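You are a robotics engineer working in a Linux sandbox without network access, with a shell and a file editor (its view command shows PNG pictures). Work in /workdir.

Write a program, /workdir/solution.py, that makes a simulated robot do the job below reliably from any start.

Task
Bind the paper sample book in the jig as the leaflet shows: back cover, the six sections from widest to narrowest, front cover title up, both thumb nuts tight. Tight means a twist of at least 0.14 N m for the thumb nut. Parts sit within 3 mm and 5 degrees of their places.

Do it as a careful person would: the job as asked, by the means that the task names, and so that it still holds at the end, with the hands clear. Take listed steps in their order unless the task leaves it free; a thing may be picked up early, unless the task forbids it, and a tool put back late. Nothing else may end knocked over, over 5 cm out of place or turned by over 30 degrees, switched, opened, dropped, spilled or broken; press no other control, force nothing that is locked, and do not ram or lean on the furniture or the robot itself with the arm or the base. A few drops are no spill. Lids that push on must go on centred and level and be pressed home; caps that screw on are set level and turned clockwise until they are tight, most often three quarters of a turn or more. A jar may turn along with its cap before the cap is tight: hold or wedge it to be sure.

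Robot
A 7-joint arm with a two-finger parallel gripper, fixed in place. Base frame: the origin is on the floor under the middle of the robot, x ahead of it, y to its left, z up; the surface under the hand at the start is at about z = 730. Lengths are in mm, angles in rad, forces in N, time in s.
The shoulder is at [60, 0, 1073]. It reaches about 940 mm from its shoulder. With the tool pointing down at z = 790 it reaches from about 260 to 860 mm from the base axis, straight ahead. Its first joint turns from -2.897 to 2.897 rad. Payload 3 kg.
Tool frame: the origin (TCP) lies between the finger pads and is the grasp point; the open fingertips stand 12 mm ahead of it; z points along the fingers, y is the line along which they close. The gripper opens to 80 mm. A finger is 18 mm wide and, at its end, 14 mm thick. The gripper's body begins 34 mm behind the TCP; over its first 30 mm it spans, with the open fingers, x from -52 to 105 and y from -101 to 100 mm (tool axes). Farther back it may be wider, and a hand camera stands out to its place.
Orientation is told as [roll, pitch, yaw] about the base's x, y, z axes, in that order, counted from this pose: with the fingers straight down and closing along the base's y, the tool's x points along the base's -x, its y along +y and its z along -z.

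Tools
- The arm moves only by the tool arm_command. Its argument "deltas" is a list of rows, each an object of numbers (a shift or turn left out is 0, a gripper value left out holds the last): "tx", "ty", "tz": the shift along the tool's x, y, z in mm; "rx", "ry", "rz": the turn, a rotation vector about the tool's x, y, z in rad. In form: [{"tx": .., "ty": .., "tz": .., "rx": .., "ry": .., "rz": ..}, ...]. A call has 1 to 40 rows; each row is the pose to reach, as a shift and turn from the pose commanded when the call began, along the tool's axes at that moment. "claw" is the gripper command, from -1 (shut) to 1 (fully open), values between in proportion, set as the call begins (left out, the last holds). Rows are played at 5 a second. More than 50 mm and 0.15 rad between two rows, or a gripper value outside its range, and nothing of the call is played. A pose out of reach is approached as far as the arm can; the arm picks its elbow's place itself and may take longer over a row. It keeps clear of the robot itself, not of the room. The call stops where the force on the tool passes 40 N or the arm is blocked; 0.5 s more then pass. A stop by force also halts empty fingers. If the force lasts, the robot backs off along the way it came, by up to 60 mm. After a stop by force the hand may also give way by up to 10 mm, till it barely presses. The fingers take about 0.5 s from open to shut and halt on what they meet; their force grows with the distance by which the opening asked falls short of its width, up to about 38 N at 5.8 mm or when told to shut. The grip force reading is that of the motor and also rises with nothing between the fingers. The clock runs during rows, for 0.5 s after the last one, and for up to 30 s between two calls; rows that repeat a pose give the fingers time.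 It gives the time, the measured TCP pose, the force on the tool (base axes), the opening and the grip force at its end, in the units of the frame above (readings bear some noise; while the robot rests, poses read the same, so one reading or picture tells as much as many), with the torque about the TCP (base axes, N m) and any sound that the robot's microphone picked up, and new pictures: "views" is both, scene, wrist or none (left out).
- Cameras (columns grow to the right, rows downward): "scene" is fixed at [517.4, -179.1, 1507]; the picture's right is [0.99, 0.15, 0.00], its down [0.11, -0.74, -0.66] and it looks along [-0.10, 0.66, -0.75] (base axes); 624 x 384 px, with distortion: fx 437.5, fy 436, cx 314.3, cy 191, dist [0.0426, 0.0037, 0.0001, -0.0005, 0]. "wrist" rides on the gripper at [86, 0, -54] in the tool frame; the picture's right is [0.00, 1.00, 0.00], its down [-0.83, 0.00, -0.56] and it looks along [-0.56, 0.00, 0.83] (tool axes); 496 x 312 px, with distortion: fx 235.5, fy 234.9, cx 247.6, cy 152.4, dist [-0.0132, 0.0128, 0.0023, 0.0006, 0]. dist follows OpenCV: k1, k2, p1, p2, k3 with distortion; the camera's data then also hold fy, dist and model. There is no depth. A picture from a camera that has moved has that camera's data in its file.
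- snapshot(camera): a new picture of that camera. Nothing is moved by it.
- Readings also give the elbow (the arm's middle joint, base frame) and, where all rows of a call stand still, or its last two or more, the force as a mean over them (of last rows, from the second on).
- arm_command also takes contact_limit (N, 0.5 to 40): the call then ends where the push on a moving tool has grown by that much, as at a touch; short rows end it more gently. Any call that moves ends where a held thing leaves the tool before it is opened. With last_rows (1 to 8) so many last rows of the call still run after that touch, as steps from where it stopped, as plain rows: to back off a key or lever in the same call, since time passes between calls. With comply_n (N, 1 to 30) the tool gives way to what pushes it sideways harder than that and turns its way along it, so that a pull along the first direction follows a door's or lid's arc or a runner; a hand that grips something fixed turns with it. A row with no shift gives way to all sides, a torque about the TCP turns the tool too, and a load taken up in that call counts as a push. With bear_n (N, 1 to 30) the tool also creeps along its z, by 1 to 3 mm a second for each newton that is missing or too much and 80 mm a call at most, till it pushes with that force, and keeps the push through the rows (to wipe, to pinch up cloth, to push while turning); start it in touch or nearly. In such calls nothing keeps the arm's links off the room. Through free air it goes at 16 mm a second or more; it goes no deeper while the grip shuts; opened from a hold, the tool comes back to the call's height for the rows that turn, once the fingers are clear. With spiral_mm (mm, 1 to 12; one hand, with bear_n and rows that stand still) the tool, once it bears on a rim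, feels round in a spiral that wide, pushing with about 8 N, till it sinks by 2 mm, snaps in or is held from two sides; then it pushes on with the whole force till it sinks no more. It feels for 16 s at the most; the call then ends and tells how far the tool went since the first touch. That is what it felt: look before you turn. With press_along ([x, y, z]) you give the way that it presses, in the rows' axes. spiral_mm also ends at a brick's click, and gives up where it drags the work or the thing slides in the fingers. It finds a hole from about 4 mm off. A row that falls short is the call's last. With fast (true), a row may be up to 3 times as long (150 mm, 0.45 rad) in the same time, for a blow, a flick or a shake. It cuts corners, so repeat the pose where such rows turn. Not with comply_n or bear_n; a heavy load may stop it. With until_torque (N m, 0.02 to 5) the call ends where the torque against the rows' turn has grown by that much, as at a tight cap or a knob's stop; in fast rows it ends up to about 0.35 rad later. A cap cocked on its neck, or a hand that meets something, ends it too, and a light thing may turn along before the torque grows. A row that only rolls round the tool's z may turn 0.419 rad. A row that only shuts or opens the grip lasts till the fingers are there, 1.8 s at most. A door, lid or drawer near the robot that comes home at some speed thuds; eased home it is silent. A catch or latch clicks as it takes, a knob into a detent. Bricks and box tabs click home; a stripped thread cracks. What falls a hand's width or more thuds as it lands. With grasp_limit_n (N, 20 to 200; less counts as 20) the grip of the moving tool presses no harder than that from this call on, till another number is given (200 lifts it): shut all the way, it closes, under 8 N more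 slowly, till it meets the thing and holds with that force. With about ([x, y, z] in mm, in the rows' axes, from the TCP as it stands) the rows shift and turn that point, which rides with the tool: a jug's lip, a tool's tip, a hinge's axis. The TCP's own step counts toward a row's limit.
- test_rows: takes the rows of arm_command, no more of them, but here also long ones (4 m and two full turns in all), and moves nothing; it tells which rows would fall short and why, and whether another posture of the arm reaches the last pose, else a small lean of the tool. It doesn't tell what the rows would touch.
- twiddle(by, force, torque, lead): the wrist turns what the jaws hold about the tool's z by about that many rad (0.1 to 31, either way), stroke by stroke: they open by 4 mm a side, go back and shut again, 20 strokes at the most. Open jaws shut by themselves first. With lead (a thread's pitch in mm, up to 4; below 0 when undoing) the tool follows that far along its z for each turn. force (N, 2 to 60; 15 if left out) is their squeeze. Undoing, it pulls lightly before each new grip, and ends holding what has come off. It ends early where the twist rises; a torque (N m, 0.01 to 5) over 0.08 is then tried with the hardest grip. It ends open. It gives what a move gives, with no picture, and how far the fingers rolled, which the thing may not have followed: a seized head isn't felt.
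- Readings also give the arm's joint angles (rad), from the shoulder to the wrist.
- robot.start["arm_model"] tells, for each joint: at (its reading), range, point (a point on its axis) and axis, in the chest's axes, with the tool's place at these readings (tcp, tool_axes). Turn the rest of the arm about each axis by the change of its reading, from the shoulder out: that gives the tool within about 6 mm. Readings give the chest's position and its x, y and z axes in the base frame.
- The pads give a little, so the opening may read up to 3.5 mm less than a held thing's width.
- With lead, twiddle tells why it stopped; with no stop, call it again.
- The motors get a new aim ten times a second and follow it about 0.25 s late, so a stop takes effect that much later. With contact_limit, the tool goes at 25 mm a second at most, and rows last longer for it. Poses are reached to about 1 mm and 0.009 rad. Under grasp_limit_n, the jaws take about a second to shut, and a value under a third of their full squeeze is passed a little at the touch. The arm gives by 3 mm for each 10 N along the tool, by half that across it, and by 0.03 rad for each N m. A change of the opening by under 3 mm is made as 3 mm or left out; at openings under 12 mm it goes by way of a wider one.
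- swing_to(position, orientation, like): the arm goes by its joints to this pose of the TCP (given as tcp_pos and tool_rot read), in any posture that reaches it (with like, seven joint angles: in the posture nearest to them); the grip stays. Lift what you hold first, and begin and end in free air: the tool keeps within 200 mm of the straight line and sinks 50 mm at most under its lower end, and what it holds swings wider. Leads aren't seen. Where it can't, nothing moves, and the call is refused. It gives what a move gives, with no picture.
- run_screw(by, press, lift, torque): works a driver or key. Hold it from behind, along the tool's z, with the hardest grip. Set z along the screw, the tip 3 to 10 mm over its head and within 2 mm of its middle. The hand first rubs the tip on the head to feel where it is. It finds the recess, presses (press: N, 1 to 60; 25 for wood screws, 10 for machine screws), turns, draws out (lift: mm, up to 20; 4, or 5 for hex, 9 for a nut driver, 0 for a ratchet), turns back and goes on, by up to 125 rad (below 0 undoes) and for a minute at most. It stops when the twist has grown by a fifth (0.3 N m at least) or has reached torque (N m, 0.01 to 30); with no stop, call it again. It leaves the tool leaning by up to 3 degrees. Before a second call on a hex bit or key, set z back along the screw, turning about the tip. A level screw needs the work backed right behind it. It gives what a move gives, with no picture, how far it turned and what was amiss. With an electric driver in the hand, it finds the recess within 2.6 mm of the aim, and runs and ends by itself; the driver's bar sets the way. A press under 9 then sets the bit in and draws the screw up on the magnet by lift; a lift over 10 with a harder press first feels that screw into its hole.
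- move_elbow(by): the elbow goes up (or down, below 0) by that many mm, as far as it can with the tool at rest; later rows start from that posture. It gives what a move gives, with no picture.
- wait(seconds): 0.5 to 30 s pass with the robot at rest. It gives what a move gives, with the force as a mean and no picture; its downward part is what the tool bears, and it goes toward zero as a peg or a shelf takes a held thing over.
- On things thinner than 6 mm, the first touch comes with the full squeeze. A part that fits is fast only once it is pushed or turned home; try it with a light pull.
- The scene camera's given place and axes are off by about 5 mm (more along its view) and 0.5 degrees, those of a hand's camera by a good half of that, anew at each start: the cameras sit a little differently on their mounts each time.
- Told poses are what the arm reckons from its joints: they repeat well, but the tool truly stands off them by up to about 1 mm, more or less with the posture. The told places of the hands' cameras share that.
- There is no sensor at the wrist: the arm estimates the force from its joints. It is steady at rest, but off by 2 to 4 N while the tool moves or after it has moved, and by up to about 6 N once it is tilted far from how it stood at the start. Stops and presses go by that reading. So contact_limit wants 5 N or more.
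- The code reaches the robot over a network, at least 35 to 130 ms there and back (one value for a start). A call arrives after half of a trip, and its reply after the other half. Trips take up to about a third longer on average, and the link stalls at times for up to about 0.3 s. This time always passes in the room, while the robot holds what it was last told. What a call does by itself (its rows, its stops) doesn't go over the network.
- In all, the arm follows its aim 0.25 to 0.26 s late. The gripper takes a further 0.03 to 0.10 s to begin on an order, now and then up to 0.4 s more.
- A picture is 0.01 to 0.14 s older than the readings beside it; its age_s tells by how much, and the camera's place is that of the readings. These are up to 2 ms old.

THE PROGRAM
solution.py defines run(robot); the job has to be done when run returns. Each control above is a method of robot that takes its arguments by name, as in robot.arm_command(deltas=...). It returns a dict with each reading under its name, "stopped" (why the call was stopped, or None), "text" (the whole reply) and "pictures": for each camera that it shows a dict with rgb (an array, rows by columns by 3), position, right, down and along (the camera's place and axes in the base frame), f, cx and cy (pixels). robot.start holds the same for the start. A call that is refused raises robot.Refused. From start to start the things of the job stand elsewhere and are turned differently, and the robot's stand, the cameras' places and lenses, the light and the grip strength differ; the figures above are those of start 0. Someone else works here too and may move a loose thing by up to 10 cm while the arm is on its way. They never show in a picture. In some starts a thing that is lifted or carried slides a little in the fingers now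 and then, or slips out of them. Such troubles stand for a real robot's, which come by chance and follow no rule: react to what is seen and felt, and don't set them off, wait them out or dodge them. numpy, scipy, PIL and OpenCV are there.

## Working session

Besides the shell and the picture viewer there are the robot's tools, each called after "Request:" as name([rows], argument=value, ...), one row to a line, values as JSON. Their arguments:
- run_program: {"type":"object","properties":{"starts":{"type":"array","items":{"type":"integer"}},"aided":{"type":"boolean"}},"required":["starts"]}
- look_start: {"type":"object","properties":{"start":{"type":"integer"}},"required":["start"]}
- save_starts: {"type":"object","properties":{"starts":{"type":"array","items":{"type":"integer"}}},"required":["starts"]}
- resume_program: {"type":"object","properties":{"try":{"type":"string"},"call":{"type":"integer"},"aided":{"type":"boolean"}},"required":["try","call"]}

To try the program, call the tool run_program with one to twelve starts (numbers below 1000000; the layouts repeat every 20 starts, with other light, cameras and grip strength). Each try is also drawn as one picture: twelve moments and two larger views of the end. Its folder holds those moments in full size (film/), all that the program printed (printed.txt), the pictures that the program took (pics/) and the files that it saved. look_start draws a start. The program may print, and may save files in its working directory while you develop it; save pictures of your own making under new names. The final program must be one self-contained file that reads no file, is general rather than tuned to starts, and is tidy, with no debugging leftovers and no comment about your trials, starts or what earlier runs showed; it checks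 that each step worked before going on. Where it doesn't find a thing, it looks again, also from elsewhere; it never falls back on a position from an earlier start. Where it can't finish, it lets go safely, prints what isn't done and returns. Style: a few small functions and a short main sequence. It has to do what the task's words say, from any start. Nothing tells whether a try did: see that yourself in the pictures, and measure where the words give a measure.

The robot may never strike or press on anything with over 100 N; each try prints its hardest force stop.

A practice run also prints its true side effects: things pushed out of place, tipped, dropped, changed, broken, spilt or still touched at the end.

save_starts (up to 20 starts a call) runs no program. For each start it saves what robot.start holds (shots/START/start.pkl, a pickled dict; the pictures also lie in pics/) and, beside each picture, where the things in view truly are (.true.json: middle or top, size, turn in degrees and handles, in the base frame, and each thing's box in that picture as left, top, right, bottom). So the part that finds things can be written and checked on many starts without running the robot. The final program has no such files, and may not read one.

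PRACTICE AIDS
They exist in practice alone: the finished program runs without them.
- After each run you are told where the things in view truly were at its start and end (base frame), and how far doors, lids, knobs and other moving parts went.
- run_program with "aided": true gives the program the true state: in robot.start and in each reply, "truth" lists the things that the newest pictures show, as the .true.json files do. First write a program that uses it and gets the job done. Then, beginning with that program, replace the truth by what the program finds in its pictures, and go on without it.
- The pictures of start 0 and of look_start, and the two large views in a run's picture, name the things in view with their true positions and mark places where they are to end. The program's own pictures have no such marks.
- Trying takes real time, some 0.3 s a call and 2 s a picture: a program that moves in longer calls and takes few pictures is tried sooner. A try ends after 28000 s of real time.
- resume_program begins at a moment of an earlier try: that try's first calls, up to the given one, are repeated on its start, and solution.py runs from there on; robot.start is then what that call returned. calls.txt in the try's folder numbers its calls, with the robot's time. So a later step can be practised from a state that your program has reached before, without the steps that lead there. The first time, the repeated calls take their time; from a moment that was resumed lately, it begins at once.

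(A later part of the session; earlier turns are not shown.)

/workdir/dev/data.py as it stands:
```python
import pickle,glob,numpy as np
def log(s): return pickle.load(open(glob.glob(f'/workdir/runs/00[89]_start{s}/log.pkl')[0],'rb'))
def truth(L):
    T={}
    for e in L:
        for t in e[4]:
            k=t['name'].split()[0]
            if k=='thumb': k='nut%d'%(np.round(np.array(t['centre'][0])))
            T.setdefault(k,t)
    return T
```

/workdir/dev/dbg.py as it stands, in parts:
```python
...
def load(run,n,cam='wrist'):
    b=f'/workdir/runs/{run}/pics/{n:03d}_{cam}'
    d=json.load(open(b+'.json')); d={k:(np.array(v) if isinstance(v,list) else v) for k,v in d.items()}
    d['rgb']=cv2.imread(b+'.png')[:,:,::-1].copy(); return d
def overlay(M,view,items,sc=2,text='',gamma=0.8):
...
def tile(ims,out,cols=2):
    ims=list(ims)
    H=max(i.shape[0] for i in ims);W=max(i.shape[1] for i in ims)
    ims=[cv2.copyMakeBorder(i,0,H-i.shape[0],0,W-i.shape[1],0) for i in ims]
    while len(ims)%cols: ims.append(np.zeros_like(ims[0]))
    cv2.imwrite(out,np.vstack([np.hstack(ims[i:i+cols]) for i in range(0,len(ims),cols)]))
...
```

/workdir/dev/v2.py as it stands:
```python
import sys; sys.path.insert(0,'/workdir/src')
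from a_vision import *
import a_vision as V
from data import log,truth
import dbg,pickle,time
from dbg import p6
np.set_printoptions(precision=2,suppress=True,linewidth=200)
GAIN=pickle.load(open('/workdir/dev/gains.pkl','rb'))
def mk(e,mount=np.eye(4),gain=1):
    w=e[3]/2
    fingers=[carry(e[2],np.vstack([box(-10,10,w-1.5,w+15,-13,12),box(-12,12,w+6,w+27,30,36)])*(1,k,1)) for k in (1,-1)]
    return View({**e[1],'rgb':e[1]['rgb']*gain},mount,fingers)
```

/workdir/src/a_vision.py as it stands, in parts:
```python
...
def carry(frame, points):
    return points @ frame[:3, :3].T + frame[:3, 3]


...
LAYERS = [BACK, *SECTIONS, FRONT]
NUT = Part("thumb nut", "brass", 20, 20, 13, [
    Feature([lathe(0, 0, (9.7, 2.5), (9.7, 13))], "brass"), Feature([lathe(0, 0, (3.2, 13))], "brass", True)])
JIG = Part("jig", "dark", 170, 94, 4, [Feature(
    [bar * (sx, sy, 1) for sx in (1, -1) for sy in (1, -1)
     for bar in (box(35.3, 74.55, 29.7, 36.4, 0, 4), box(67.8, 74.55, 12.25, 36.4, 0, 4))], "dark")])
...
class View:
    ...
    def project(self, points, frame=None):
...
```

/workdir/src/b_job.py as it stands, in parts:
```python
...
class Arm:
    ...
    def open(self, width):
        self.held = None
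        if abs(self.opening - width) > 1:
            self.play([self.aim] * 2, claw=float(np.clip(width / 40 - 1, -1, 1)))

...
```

```bash
cd /workdir; cut -c1-190 runs/011_start7/trace.txt | head -230
```

```text
[0 0s] overview
[2 2s]   -> overview [622.90 662.01 730.00 r0.00 p0.00 y-45.73]
[2 2s] calibrate
[2 2s] find jig
[4 5s]   recognise jig [495.59 531.40 743.42 r-0.00 p0.08 y135.05]
[11 18s]   fit jig [495.25 535.60 743.42 r0.03 p0.08 y134.94] d [ 3.21 -2.72 -0.    0.04  0.   -0.12] [0.96]
[11 18s]   -> calibrate [2.00 2.84 2.16 r0.05 p0.20 y0.10]
[11 18s] overview
[14 25s]   -> overview [624.35 665.43 730.00 r0.00 p0.00 y-44.61]
[14 25s] lay back cover
[14 25s] take back cover
[14 25s] find back cover
[16 28s]   recognise back cover [251.52 620.79 748.34 r-0.02 p0.01 y-36.51]
[16 28s]   recognise yellow section [302.12 688.78 748.69 r-0.02 p-0.02 y-36.77]
[16 28s]   recognise red section [346.12 747.23 749.00 r-0.01 p-0.01 y-36.64]
[20 34s]   fit back cover [251.59 621.49 747.88 r0.02 p0.02 y-36.66] d [-0.36  0.6  -0.46  0.04  0.01 -0.15] [0.9 0.8]
[22 38s]   -> lower 14 2 left -0.5 z 758.0
[23 39s]   -> close_on back cover 57.4 [-0.27 -0.28 -10.22 r-0.09 p-0.04 y179.82]
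[26 43s] align jig
[27 43s]   fit back cover [493.66 534.91 762.91 r-0.33 p-0.20 y-45.07] d [-0.14 -1.62 -0.17 -0.53 -0.28  0.12] [0.94 0.65]
[27 43s]   fit jig [494.81 535.88 743.92 r-0.00 p0.01 y-45.08] d [-0.51 -0.11 -0.08 -0.    0.01 -0.01] [0.99]
[33 47s]   fit back cover [495.04 535.86 751.30 r0.09 p-0.05 y-45.08] d [ 0.23  0.26 -0.11  0.2   0.15  0.05] [0.87 0.71]
[33 47s]   fit jig [494.89 535.88 743.65 r0.00 p-0.01 y-45.03] d [ 0.05  0.06 -0.35  0.   -0.01  0.05] [0.98]
[33 47s]   -> align jig grip [-0.36 1.09 -10.49 r-0.42 p-0.16 y179.99]
[34 50s]   -> lower 5.0 left -0.1 z 756.7
[35 50s]   fit back cover [494.98 535.78 746.73 r-0.04 p0.11 y-45.09] d [-0.27 -0.22  0.53 -0.02  0.16 -0.07] [0.86 0.66]
[36 51s] holds back cover
[40 54s]   fit jig [495.11 535.79 743.91 r0.00 p-0.00 y-45.01] d [ 0.22  0.1  -0.09  0.   -0.    0.02] [0.99]
[40 54s]   fit back cover [495.28 535.96 742.47 r-0.15 p0.04 y-45.24] d [ 0.    0.24 -1.53 -0.15  0.04 -0.23] [0.84 0.77]
[40 54s]   fit posts [495.71 535.54 743.98 r0.00 p0.00 y-45.26] d [ 0.6   0.25 -0.02  0.    0.   -0.25] [0.76]
[40 54s]   -> holds back cover True seat [0.60 0.25 0.00 r0.00 p0.00 y-0.25]
[40 54s] lay blue section
[40 54s] take blue section
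[40 54s] find blue section
[42 58s]   recognise blue section [693.37 388.73 748.61 r-0.02 p0.04 y-49.01]
[42 58s]   recognise orange section [583.56 293.37 748.57 r-0.01 p0.02 y-49.11]
[42 58s]   recognise pink section [753.65 440.77 748.80 r-0.01 p0.03 y-49.04]
[42 58s]   recognise front cover [636.50 339.12 748.17 r-0.01 p0.06 y-49.14]
[46 65s]   fit blue section [693.62 388.97 748.19 r-0.03 p0.00 y-49.07] d [-0.02  0.35 -0.42 -0.   -0.04 -0.06] [0.98 1.  ]
[48 69s]   -> lower 14 2 left 0.0 z 758.2
[49 70s]   -> close_on blue section 55.3 [0.08 0.21 -10.11 r-0.31 p-0.11 y179.95]
[52 74s] align jig
[53 74s]   fit blue section [495.81 536.50 811.73 r0.32 p0.15 y-45.52] d [ 0.23 -0.94 -0.36  0.12 -0.08 -0.05] [0.97 1.  ]
[53 74s]   fit jig [495.37 535.64 743.85 r-0.00 p0.01 y-45.07] d [ 0.29  0.07 -0.15 -0.    0.01 -0.06] [1.]
[58 78s]   fit blue section [496.36 536.19 800.20 r0.31 p0.19 y-45.52] d [-0.47 -0.31  0.27  0.1   0.1   0.  ] [0.98 1.  ]
[58 78s]   fit jig [494.95 535.64 743.87 r-0.00 p0.01 y-45.04] d [-0.29 -0.29 -0.13 -0.    0.01  0.03] [1.]
[58 78s]   -> align jig grip [0.32 1.46 -10.19 r-0.09 p-0.10 y179.89]
[59 81s]   -> lower 10.0 left 0.4 z 800.8
[60 81s]   fit blue section [496.19 536.12 790.18 r0.25 p0.18 y-45.44] d [ 0.15  0.05 -0.42 -0.05 -0.    0.08] [0.98 0.98]
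[61 84s]   -> lower 37.8 3 left -0.4 z 762.6
[62 86s]   -> lower 2.1 0.5 left 0.0 z 760.5
[63 87s] holds blue section
[67 90s]   fit jig [495.26 535.66 743.90 r0.00 p-0.01 y-45.03] d [ 0.2   0.22 -0.1   0.   -0.01  0.  ] [0.97]
[67 90s]   fit blue section [495.93 535.96 747.40 r-0.04 p-0.19 y-44.92] d [ 0.27 -0.31 -0.6  -0.04 -0.19  0.12] [0.92]
[67 90s]   fit posts [495.61 534.42 743.94 r0.00 p-0.00 y-45.29] d [ 1.13 -0.62 -0.06  0.   -0.   -0.26] [0.73]
[67 90s]   -> holds blue section True seat [1.13 -0.62 0.00 r0.00 p0.00 y-0.26]
[67 90s] lay green section
[67 90s] take green section
[67 90s] find green section
[69 94s]   recognise green section [391.51 809.48 748.83 r-0.01 p-0.04 y-36.59]
[69 94s]   recognise yellow section [302.22 690.15 748.32 r-0.02 p0.04 y-36.75]
[69 94s]   recognise red section [346.38 749.34 748.37 r-0.01 p-0.03 y-36.66]
[69 94s] find red section
[71 95s]   recognise red section [346.34 749.39 748.85 r-0.01 p0.02 y-36.41]
[71 95s]   recognise green section [391.57 810.07 748.92 r-0.01 p-0.02 y-36.50]
[71 95s]   recognise yellow section [302.20 690.03 748.55 r-0.01 p-0.00 y-36.64]
[71 95s] find yellow section
[73 98s]   recognise yellow section [301.85 689.23 748.59 r-0.01 p-0.01 y-36.57]
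[73 98s]   recognise green section [390.83 808.19 748.93 r-0.01 p-0.02 y-36.59]
[73 98s]   recognise red section [345.82 748.03 748.71 r-0.01 p-0.02 y-36.57]
[73 98s] draw yellow section 89
[78 108s]   fit yellow section [302.59 689.86 748.21 r0.00 p0.00 y-36.66] d [ 0.21  0.94 -0.37  0.02  0.02 -0.08] [0.99 1.  ]
[80 110s]   -> lower 20 4 left 0.3 z 774.8
[81 113s] STOP arm_command stopped in row 10: the force on the tool changed by as much as was asked; the commanded pose now lies on the r [294.9, 680.5, 770.2] [-1.7, 1.4, 1.2] 50.0
[82 114s] STOP arm_command stopped in row 3: the force on the tool changed by as much as was asked; the commanded pose now lies on the ro [294.8, 680.3, 770.2] [-1.8, 1.5, 1.0] 50.0
[82 114s]   -> lower 10 left 5.4 z 770.2
[84 119s] draw red section 93
[88 122s]   fit red section [346.55 749.30 748.01 r-0.01 p0.04 y-36.64] d [ 0.22  0.05 -0.83 -0.    0.02 -0.23] [1. 1.]
[90 125s]   -> lower 20 4 left -0.2 z 774.8
[91 128s] STOP arm_command stopped in row 11: the force on the tool changed by as much as was asked; the commanded pose now lies on the r [343.2, 745.0, 770.3] [-0.6, 0.8, 1.3] 50.0
[92 130s] STOP arm_command stopped in row 6: the force on the tool changed by as much as was asked; the commanded pose now lies on the ro [343.0, 745.1, 770.3] [-0.2, 1.2, 0.7] 50.0
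[92 130s]   -> lower 10 left 5.5 z 770.3
[94 134s] draw green section 97
[98 138s]   fit green section [392.12 810.34 748.13 r-0.01 p-0.01 y-36.63] d [-0.02  1.06 -0.71  0.01  0.03 -0.04] [0.99 1.  ]
[100 141s]   -> lower 20 4 left -0.5 z 774.0
[101 143s] STOP arm_command stopped in row 9: the force on the tool changed by as much as was asked; the commanded pose now lies on the ro [383.4, 799.4, 770.3] [-1.7, 1.5, 1.7] 50.0
[102 144s] STOP arm_command stopped in row 4: the force on the tool changed by as much as was asked; the commanded pose now lies on the ro [383.4, 799.4, 770.3] [-1.7, 1.7, 1.5] 50.0
[102 144s]   -> lower 10 left 6.3 z 770.3
[104 150s] find green section
[109 158s]   recognise green section [334.63 732.97 748.49 r-0.02 p-0.01 y-37.40]
[109 158s]   recognise yellow section [249.95 619.05 748.54 r0.00 p-0.01 y-37.52]
[109 158s]   recognise red section [291.28 675.37 748.54 r-0.01 p0.01 y-36.26]
[113 164s]   fit green section [334.79 732.97 748.22 r-0.03 p-0.01 y-37.51] d [ 0.12  0.1  -0.28 -0.01 -0.   -0.11] [0.99 1.  ]
[115 168s]   -> lower 14 2 left -0.5 z 758.6
[116 169s]   -> close_on green section 51.3 [0.06 0.97 -10.38 r-0.14 p0.11 y-179.90]
[119 173s] align jig
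[120 173s]   fit green section [498.00 536.52 812.64 r0.29 p-0.13 y-45.33] d [-0.18 -0.15  0.23  0.03 -0.12 -0.02] [0.99 1.  ]
[120 173s]   fit jig [494.97 535.94 743.93 r0.00 p0.01 y-45.00] d [-0.4  -0.01 -0.07  0.    0.01  0.04] [1.]
[125 176s]   fit green section [497.03 537.10 799.58 r-0.66 p-0.13 y-45.27] d [-0.27 -0.15 -0.17 -0.27  0.17 -0.06] [0.99 0.98]
[125 176s]   fit jig [494.89 535.84 743.84 r0.00 p0.01 y-45.05] d [ 0.01 -0.12 -0.16  0.    0.01 -0.05] [1.]
[132 182s]   fit green section [497.12 536.87 800.48 r0.09 p-0.03 y-45.28] d [ 0.24  0.07  0.21  0.06 -0.02 -0.01] [1.   0.94]
[132 182s]   fit jig [494.92 535.75 743.87 r0.00 p0.01 y-45.03] d [ 0.09 -0.04 -0.13  0.    0.01  0.02] [1.]
[132 182s]   -> align jig grip [0.27 1.21 -10.11 r-0.31 p0.14 y-179.98]
[133 186s]   -> lower 10.0 left -0.2 z 800.4
[134 186s]   fit green section [497.87 536.88 789.89 r0.23 p-0.06 y-45.30] d [-0.04 -0.03 -0.38  0.14 -0.03 -0.03] [0.99 0.88]
[135 187s] STOP arm_command stopped in row 4: the force on the tool changed by as much as was asked; the commanded pose now lies on the ro [499.0, 537.6, 797.1] [0.0, -0.5, 1.6] 51.3
[136 188s] STOP arm_command stopped in row 3: the force on the tool changed by as much as was asked; the commanded pose now lies on the ro [498.8, 537.3, 797.0] [-1.2, -0.2, 2.0] 51.3
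[136 188s]   -> lower 31.4 3 left 28.0 z 797.0
[137 190s] STOP arm_command stopped in row 7: the force on the tool changed by as much as was asked; the commanded pose now lies on the ro [499.2, 537.7, 797.0] [-1.0, 0.1, 1.9] 51.3
[137 190s]   -> lower 30.5 0.5 left 30.5 z 797.0
[137 190s]   !! in lay the green section sticks on the posts
[137 190s] let_go
[141 200s]   -> lower 12 left -0.9 z 758.7
[142 201s] holds green section
[146 205s]   fit jig [495.35 535.55 743.91 r0.00 p-0.00 y-45.02] d [ 0.44  0.16 -0.09  0.   -0.    0.01] [0.99]
[146 205s]   fit green section [496.76 536.00 755.09 r-0.04 p0.03 y-44.88] d [ 0.68 -1.68  1.09 -0.04  0.03  0.14] [0.76]
[146 205s]   fit posts [495.59 534.53 743.96 r0.00 p-0.00 y-45.25] d [ 0.89 -0.55 -0.04  0.   -0.   -0.24] [0.76]
[146 205s]   -> holds green section True seat [0.89 -0.55 0.00 r0.00 p0.00 y-0.24]
[146 205s] lay yellow section
[146 205s] take yellow section
[146 205s] find yellow section
[148 208s]   recognise yellow section [250.10 618.80 748.13 r-0.05 p-0.01 y-37.42]
[148 208s]   recognise red section [291.21 674.70 748.59 r-0.01 p-0.04 y-36.05]
[152 214s]   fit yellow section [250.32 618.63 748.13 r-0.03 p-0.03 y-37.55] d [ 0.27  0.   -0.    0.03 -0.02 -0.12] [0.89 1.  ]
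[155 218s]   -> lower 14 2 left -0.3 z 757.8
[156 219s]   -> close_on yellow section 47.3 [0.48 0.33 -9.87 r-0.03 p-0.03 y179.79]
[159 223s] align jig
[160 223s]   fit yellow section [498.42 537.78 812.11 r-0.03 p0.03 y-45.32] d [-0.05 -0.97  0.18 -0.18  0.05 -0.1 ] [0.95 1.  ]
[160 223s]   fit jig [494.96 535.74 743.89 r0.00 p0.01 y-45.09] d [-0.41 -0.14 -0.11  0.    0.01 -0.07] [0.97]
[163 225s]   fit yellow section [498.70 538.50 799.75 r-0.10 p0.04 y-45.29] d [ 0.11  0.15 -0.05 -0.    0.02  0.03] [0.98 1.  ]
[163 225s]   fit jig [495.13 535.74 743.87 r0.00 p0.01 y-45.09] d [ 0.12  0.12 -0.13  0.    0.01  0.  ] [0.99]
[163 225s]   -> align jig grip [0.42 1.15 -9.74 r-0.21 p0.04 y179.72]
[164 228s]   -> lower 10.0 left 0.0 z 799.5
[165 228s]   fit yellow section [499.28 537.99 790.06 r0.00 p0.08 y-45.22] d [-0.01 -0.02  0.3   0.1   0.04  0.07] [0.96 0.98]
[166 230s] STOP arm_command stopped in row 4: the force on the tool changed by as much as was asked; the commanded pose now lies on the ro [500.8, 538.9, 796.6] [-0.7, 0.4, 2.2] 47.3
[167 232s]   -> lower 24.5 3 left -0.2 z 774.8
[168 233s]   -> lower 2.3 0.5 left 0.0 z 772.5
[169 234s] holds yellow section
[173 238s]   fit jig [495.34 535.51 743.91 r0.00 p-0.01 y-45.05] d [ 0.31 -0.02 -0.09  0.   -0.01  0.04] [0.97]
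[173 238s]   fit yellow section [499.40 537.18 757.31 r0.07 p0.68 y-45.23] d [ 1.68 -0.95 -2.69  0.07  0.68 -0.18] [0.87]
[173 238s]   fit posts [495.44 534.70 743.96 r-0.00 p-0.00 y-45.13] d [ 0.64 -0.5  -0.04 -0.   -0.   -0.08] [0.66]
[173 238s]   -> holds yellow section False seat [0.89 -0.55 0.00 r0.00 p0.00 y-0.24]
[173 238s] lay yellow section
[173 238s] take yellow section
[173 238s] find yellow section
[175 240s]   recognise yellow section False
[177 242s]   recognise yellow section False
[179 244s]   recognise yellow section False
[181 246s]   recognise yellow section False
[181 246s] overview 0.0
[183 248s]   -> overview 0.0 [625.75 666.85 730.00 r0.00 p0.00 y-44.61]
[185 251s]   recognise yellow section [507.94 555.01 730.38 r0.04 p0.01 y-45.18]
[189 258s]   fit yellow section [506.45 551.63 730.43 r0.04 p0.02 y-44.44] d [ 1.35 -3.44  0.05 -0.01  0.01  0.75] [0.28 0.42]
[189 258s]   !! in take the yellow section can't be seen where it should be
[189 258s]   !! in lay the yellow section can't be seen where it should be
[189 258s] let_go
[190 259s] holds yellow section
[194 262s]   fit jig [495.30 535.56 743.92 r0.00 p-0.01 y-45.05] d [-0.06  0.   -0.08  0.   -0.01 -0.  ] [0.96]
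[194 262s]   fit yellow section [499.23 537.30 757.45 r0.12 p0.59 y-45.14] d [ 1.54 -0.99 -2.55  0.12  0.59 -0.09] [0.87]
[194 262s]   fit posts [495.22 534.84 743.97 r-0.00 p-0.00 y-45.11] d [ 0.45 -0.56 -0.03 -0.   -0.   -0.06] [0.74]
[194 262s]   -> holds yellow section False seat [0.89 -0.55 0.00 r0.00 p0.00 y-0.24]
[194 262s] lay yellow section
[194 262s] take yellow section
[194 262s] find yellow section
[196 265s]   recognise yellow section [508.31 543.39 739.24 r0.00 p0.00 y-45.13]
[200 272s]   fit yellow section [506.60 550.73 739.07 r0.00 p-0.03 y-45.23] d [-6.4   3.96 -0.16  0.   -0.03 -0.1 ] [0.29 0.56]
[200 272s]   !! in take the yellow section can't be seen where it should be
[200 272s]   !! in lay the yellow section can't be seen where it should be
[200 272s] let_go
[201 273s] holds yellow section
[205 276s]   fit jig [495.23 535.58 743.91 r0.00 p-0.00 y-45.03] d [-0.06 -0.03 -0.09  0.   -0.    0.02] [0.99]
[205 276s]   fit yellow section [499.34 537.21 757.42 r0.11 p0.70 y-45.16] d [ 1.75 -0.95 -2.58  0.11  0.7  -0.13] [0.88]
[205 276s]   fit posts [495.68 534.25 743.95 r0.00 p-0.00 y-45.36] d [ 1.26 -0.62 -0.05  0.   -0.   -0.33] [0.68]
[205 276s]   -> holds yellow section False seat [0.89 -0.55 0.00 r0.00 p0.00 y-0.24]
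[205 276s] lay yellow section
[205 276s] take yellow section
[205 276s] find yellow section
[207 279s]   recognise yellow section [500.59 539.28 749.90 r-0.02 p0.02 y-44.85]
[211 285s]   fit yellow section [497.89 538.51 751.67 r-0.03 p-0.00 y-45.19] d [-1.37 -2.45  1.77 -0.   -0.02 -0.34] [0.92 0.65]
[213 289s] STOP arm_command stopped in row 8: the force on the tool changed by as much as was asked; the commanded pose now lies on the ro [498.0, 539.2, 766.4] [-1.3, -0.3, 2.6] 60.5
[214 290s] STOP arm_command stopped in row 3: the force on the tool changed by as much as was asked; the commanded pose now lies on the ro [498.0, 538.9, 766.3] [-1.4, -0.9, 2.1] 60.5
[214 290s]   -> lower 14 2 left 4.7 z 766.3
[214 290s]   !! in take the fingers can't get down beside the yellow section
[214 290s]   !! in lay the fingers can't get down beside the yellow section
[214 290s] let_go
[215 291s] holds yellow section
[219 294s]   fit jig [495.28 535.49 743.93 r0.00 p-0.00 y-45.05] d [ 0.09 -0.03 -0.07  0.   -0.   -0.02] [0.99]
[219 294s]   fit yellow section [499.35 536.95 757.44 r0.06 p0.76 y-45.09] d [ 1.85 -1.09 -2.56  0.06  0.76 -0.04] [0.87]
[219 294s]   fit posts [495.32 534.64 743.96 r0.00 p-0.00 y-45.03] d [ 0.63 -0.57 -0.04  0.   -0.    0.02] [0.66]
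[219 294s]   -> holds yellow section False seat [0.89 -0.55 0.00 r0.00 p0.00 y-0.24]
[219 294s] lay yellow section
[219 294s] take yellow section
[219 294s] find yellow section
[221 298s]   recognise yellow section [509.87 544.70 738.77 r-0.04 p0.01 y-45.21]
[225 303s]   fit yellow section [511.36 545.82 738.49 r-0.04 p-0.00 y-45.23] d [ 0.26  1.85 -0.27 -0.   -0.01 -0.03] [0.11 0.33]
[225 303s]   !! in take the yellow section can't be seen where it should be
[225 303s]   !! in lay the yellow section can't be seen where it should be
[225 303s] let_go
[226 305s] holds yellow section
[230 308s]   fit jig [495.16 535.63 743.93 r0.00 p-0.01 y-45.03] d [-0.18  0.01 -0.07  0.   -0.01  0.02] [1.]
[230 308s]   fit yellow section [499.18 537.17 756.66 r0.07 p0.20 y-45.07] d [ 1.75 -1.07 -3.34  0.07  0.2  -0.05] [0.87]
[230 308s]   fit posts [495.15 534.95 743.94 r-0.00 p-0.00 y-45.18] d [ 0.47 -0.48 -0.06 -0.   -0.   -0.16] [0.72]
[230 308s]   -> holds yellow section False seat [0.89 -0.55 0.00 r0.00 p0.00 y-0.24]
[230 308s] lay yellow section
[230 308s] take yellow section
[230 308s] find yellow section
[232 311s]   recognise yellow section [500.91 539.07 750.00 r-0.02 p0.03 y-45.09]
[236 317s]   fit yellow section [497.96 538.52 751.57 r-0.00 p-0.01 y-45.07] d [-1.7  -2.48  1.57  0.01 -0.04  0.03] [0.93 0.62]
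[238 320s] STOP arm_command stopped in row 8: the force on the tool changed by as much as was asked; the commanded pose now lies on the ro [498.8, 538.5, 766.2] [-0.6, 1.1, 1.6] 59.8
[239 322s] STOP arm_command stopped in row 3: the force on the tool changed by as much as was asked; the commanded pose now lies on the ro [498.6, 538.4, 766.2] [-0.7, 1.4, 1.5] 59.8
[239 322s]   -> lower 14 2 left 5.2 z 766.2
[239 322s]   !! in take the fingers can't get down beside the yellow section
[239 322s]   !! in lay the fingers can't get down beside the yellow section
[239 322s] let_go
[240 322s] holds yellow section
[244 326s]   fit jig [495.41 535.73 743.90 r0.00 p-0.01 y-45.05] d [ 0.1   0.25 -0.1   0.   -0.01 -0.02] [1.]
[244 326s]   fit yellow section [499.31 537.19 757.02 r0.05 p0.66 y-45.03] d [ 1.73 -1.21 -2.98  0.05  0.66  0.02] [0.88]
[244 326s]   fit posts [495.76 534.19 743.95 r0.00 p0.00 y-45.36] d [ 1.34 -0.84 -0.05  0.    0.   -0.32] [0.84]
[244 326s]   -> holds yellow section False seat [0.89 -0.55 0.00 r0.00 p0.00 y-0.24]
[244 326s] lay yellow section
[244 326s] take yellow section
[244 326s] find yellow section
[246 329s]   recognise yellow section [507.10 545.52 739.20 r0.00 p-0.02 y134.98]
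[250 335s]   fit yellow section [507.61 541.96 739.38 r0.01 p-0.03 y134.92] d [-2.88  2.15  0.19  0.   -0.01 -0.06] [0.42 0.17]
[250 335s]   !! in take the yellow section can't be seen where it should be
[250 335s]   !! in lay the yellow section can't be seen where it should be
[250 335s] let_go
[251 336s] holds yellow section
[256 345s]   fit jig [495.14 535.39 743.93 r0.00 p-0.01 y-45.01] d [ 0.06 -0.43 -0.07  0.   -0.01  0.04] [1.]
[256 345s]   fit yellow section [499.14 536.88 757.47 r0.01 p0.76 y-45.06] d [ 1.77 -1.11 -2.53  0.01  0.76 -0.05] [0.9]
```

```bash
cd /workdir/dev; cat > rv.py <<'E'
from v2 import *
import glob
def stream(f):
    o=[]
    with open(f,'rb') as h:
        while True:
            try: o.append(pickle.load(h))
            except EOFError: return o
PARTS={p.name:p for p in LAYERS+[NUT,JIG]}
def views(run):
    out={}
    for n,pic,hand,op,mount,held,grip in stream(glob.glob(f'/workdir/runs/{run}*/views.pkl')[0] if '/' not in run else run):
        v=mk((0,pic,hand,op),mount); v.hand=hand; v.held=held; v.grip=grip; v.opening=op; out[n]=v
    return out
def fits(run): return stream(glob.glob(f'/workdir/runs/{run}*/fits.pkl')[0])
def crop(v,pt,r=(40,40),sc=6,items=(),gamma=0.8,text=''):
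    c=v.project(np.array(pt,float)).astype(int); im=dbg.overlay(V,v,items,sc=sc,gamma=gamma)
    x0=max(0,c[0]-r[0])*sc;y0=max(0,c[1]-r[1])*sc
    im=im[y0:y0+2*r[1]*sc,x0:x0+2*r[0]*sc].copy(); cv2.putText(im,text,(5,18),0,0.6,(255,255,255),2); return im
E
cat > t.py <<'E'
from rv import *
Vs=views('011'); F=fits('011')
ims=[]
for n in (20,40,67):
    v=Vs[n]; w=[f for f in F if f[0]==n][-1][3]
    ims.append(dbg.overlay(V,v,[],sc=1))
    for x in (-40,40): ims.append(crop(v,carry(w,np.array([x,20,35.])),(48,30),5))
dbg.tile(ims,'../v/a.png',3)
E
python3 t.py
```

```text
(no output)
```

View /workdir/v/a.png

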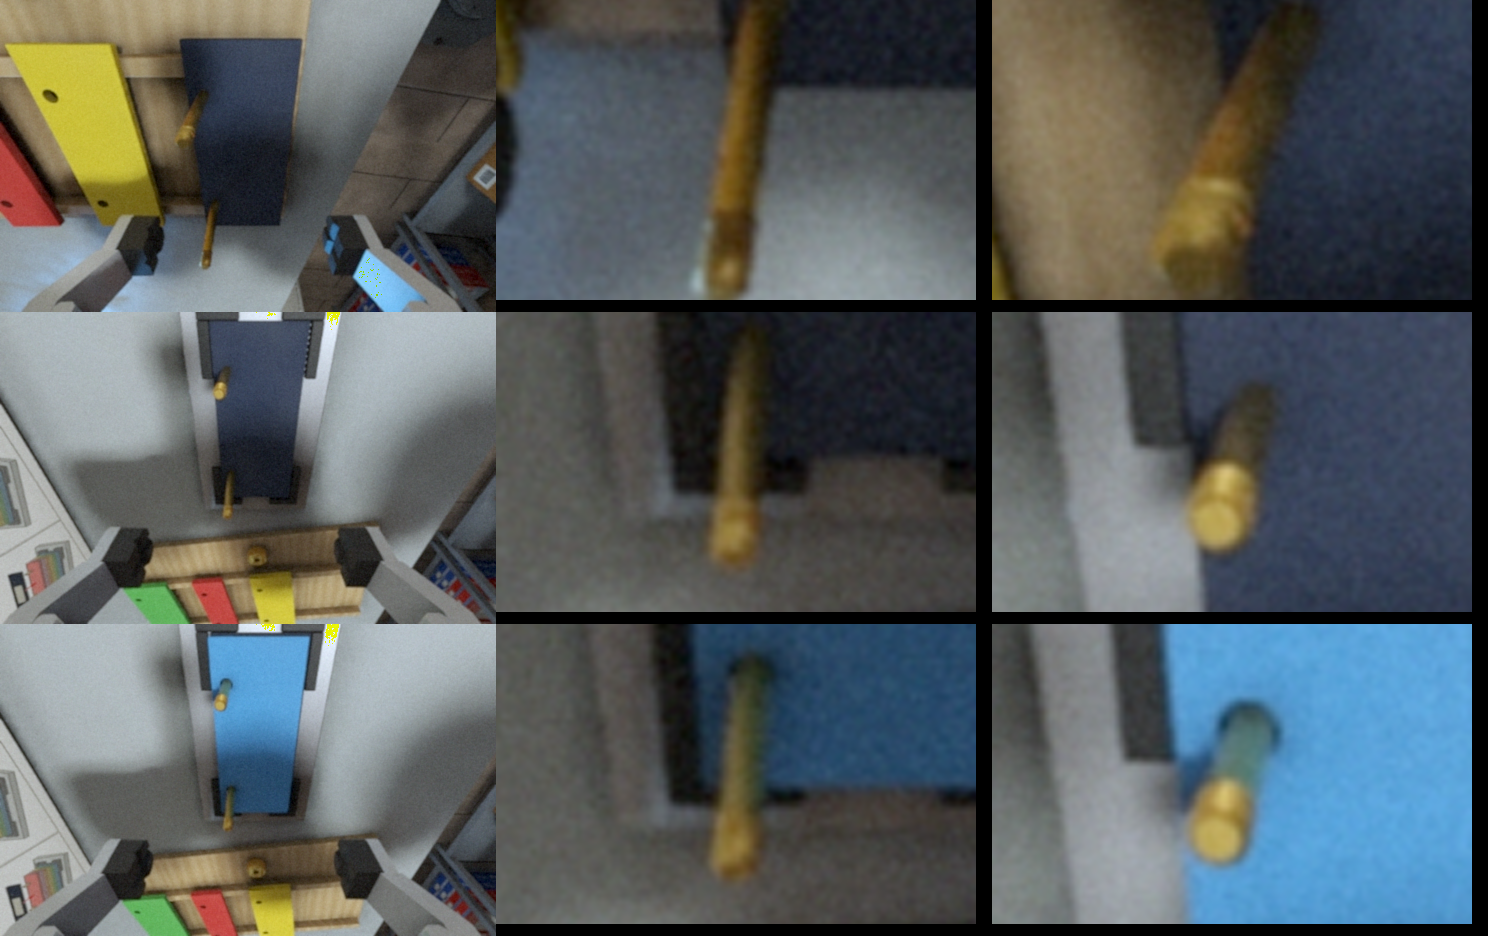

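```bash
cd /workdir/runs/011_start7; ls -l --time-style=full-iso . | head -20; ls -l --time-style=full-iso pics | awk '{print $7,$9}' | grep png | sed -n '1p;5p;10p;20p;40p;60p;$p'; ls pics | grep -c png; sed -n '128,140p' calls.txt | cut -c1-250; cat printed.txt | head
```

```text
total 130760
-rw-r--r-- 1 agent agent      6479 1970-01-01 00:00:00.000000000 +0000 calls.txt
drwxr-xr-x 2 agent agent      4096 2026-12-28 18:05:22.711901181 +0000 film
-rw-r--r-- 1 agent agent   1744810 1970-01-01 00:00:00.000000000 +0000 film.png
-rw-r--r-- 1 agent agent    130418 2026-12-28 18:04:27.431899160 +0000 fits.pkl
drwxr-xr-x 2 agent agent      4096 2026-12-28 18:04:27.297736305 +0000 pics
-rw-r--r-- 1 agent agent       463 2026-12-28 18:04:27.431899160 +0000 printed.txt
-rw-r--r-- 1 agent agent     42863 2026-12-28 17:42:07.273472007 +0000 solution.py
-rw-r--r-- 1 agent agent     20264 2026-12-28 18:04:27.431899160 +0000 trace.txt
-rw-r--r-- 1 agent agent 131921892 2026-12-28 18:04:27.303899156 +0000 views.pkl
00:00:00.000000000 000_scene.png
00:00:00.000000000 007_wrist.png
00:00:00.000000000 025_wrist.png
00:00:00.000000000 081_wrist.png
00:00:00.000000000 205_wrist.png
00:00:00.000000000 282_wrist.png
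00:00:00.000000000 324_wrist.png
68
128 180.2 s arm_command
129 181.0 s arm_command
130 181.7 s arm_command
131 182.5 s arm_command
132 182.5 s snapshot
133 185.8 s arm_command
134 185.8 s snapshot
135 187.2 s arm_command
136 188.3 s arm_command
137 190.3 s arm_command
138 191.3 s arm_command
139 194.1 s arm_command
140 195.0 s arm_command
Setback: the green section sticks on the posts
Setback: the yellow section can't be seen where it should be
Setback: the yellow section can't be seen where it should be
Setback: the fingers can't get down beside the yellow section
Setback: the yellow section can't be seen where it should be
Setback: the fingers can't get down beside the yellow section
Setback: the yellow section can't be seen where it should be
Not done: the yellow section isn't in its place
```

```bash
cd /workdir/runs; for d in 004* 005* 006* 007* 008* 010*; do echo $d $(stat -c %y $d/solution.py | cut -c12-19) $(stat -c %y $d/printed.txt | cut -c12-19) $(wc -l < $d/calls.txt) $(tail -1 $d/calls.txt) $(ls $d/pics | grep -c png); done; df -h /workdir | tail -1; nproc; free -m
```

```text
004_start0 15:09:25 15:11:38 51 51 50.8 s arm_command 6
004_start6 15:09:21 15:11:25 51 51 46.4 s arm_command 6
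005_start0 15:17:03 15:32:09 222 222 243.9 s snapshot 45
006_start0 15:38:32 16:36:06 290 290 597.6 s snapshot 21
007_start7 16:54:05 16:57:19 46 46 58.8 s snapshot 15
008_start0 17:03:03 17:03:03 19 19 31.7 s snapshot 11
008_start1 17:02:25 17:02:25 19 19 31.1 s snapshot 11
008_start2 17:01:57 17:01:58 19 19 29.4 s snapshot 11
008_start3 17:01:58 17:01:59 19 19 29.6 s snapshot 11
008_start4 17:03:01 17:03:02 19 19 31.9 s snapshot 11
008_start5 17:02:24 17:02:24 19 19 31.4 s snapshot 11
008_start6 17:01:56 17:01:56 19 19 29.9 s snapshot 11
008_start7 17:02:25 17:02:25 19 19 30.2 s snapshot 11
008_start8 17:01:57 17:01:57 19 19 30.0 s snapshot 11
008_start9 17:02:27 17:02:28 19 19 32.2 s snapshot 11
010_start7 17:24:15 17:31:01 78 78 122.8 s arm_command 30
/dev/vda        252G  2.0G   80G   3% /
2
               total        used        free      shared  buff/cache   available
Mem:            3984         306        3484          13         412        3678
Swap:              0           0           0
```

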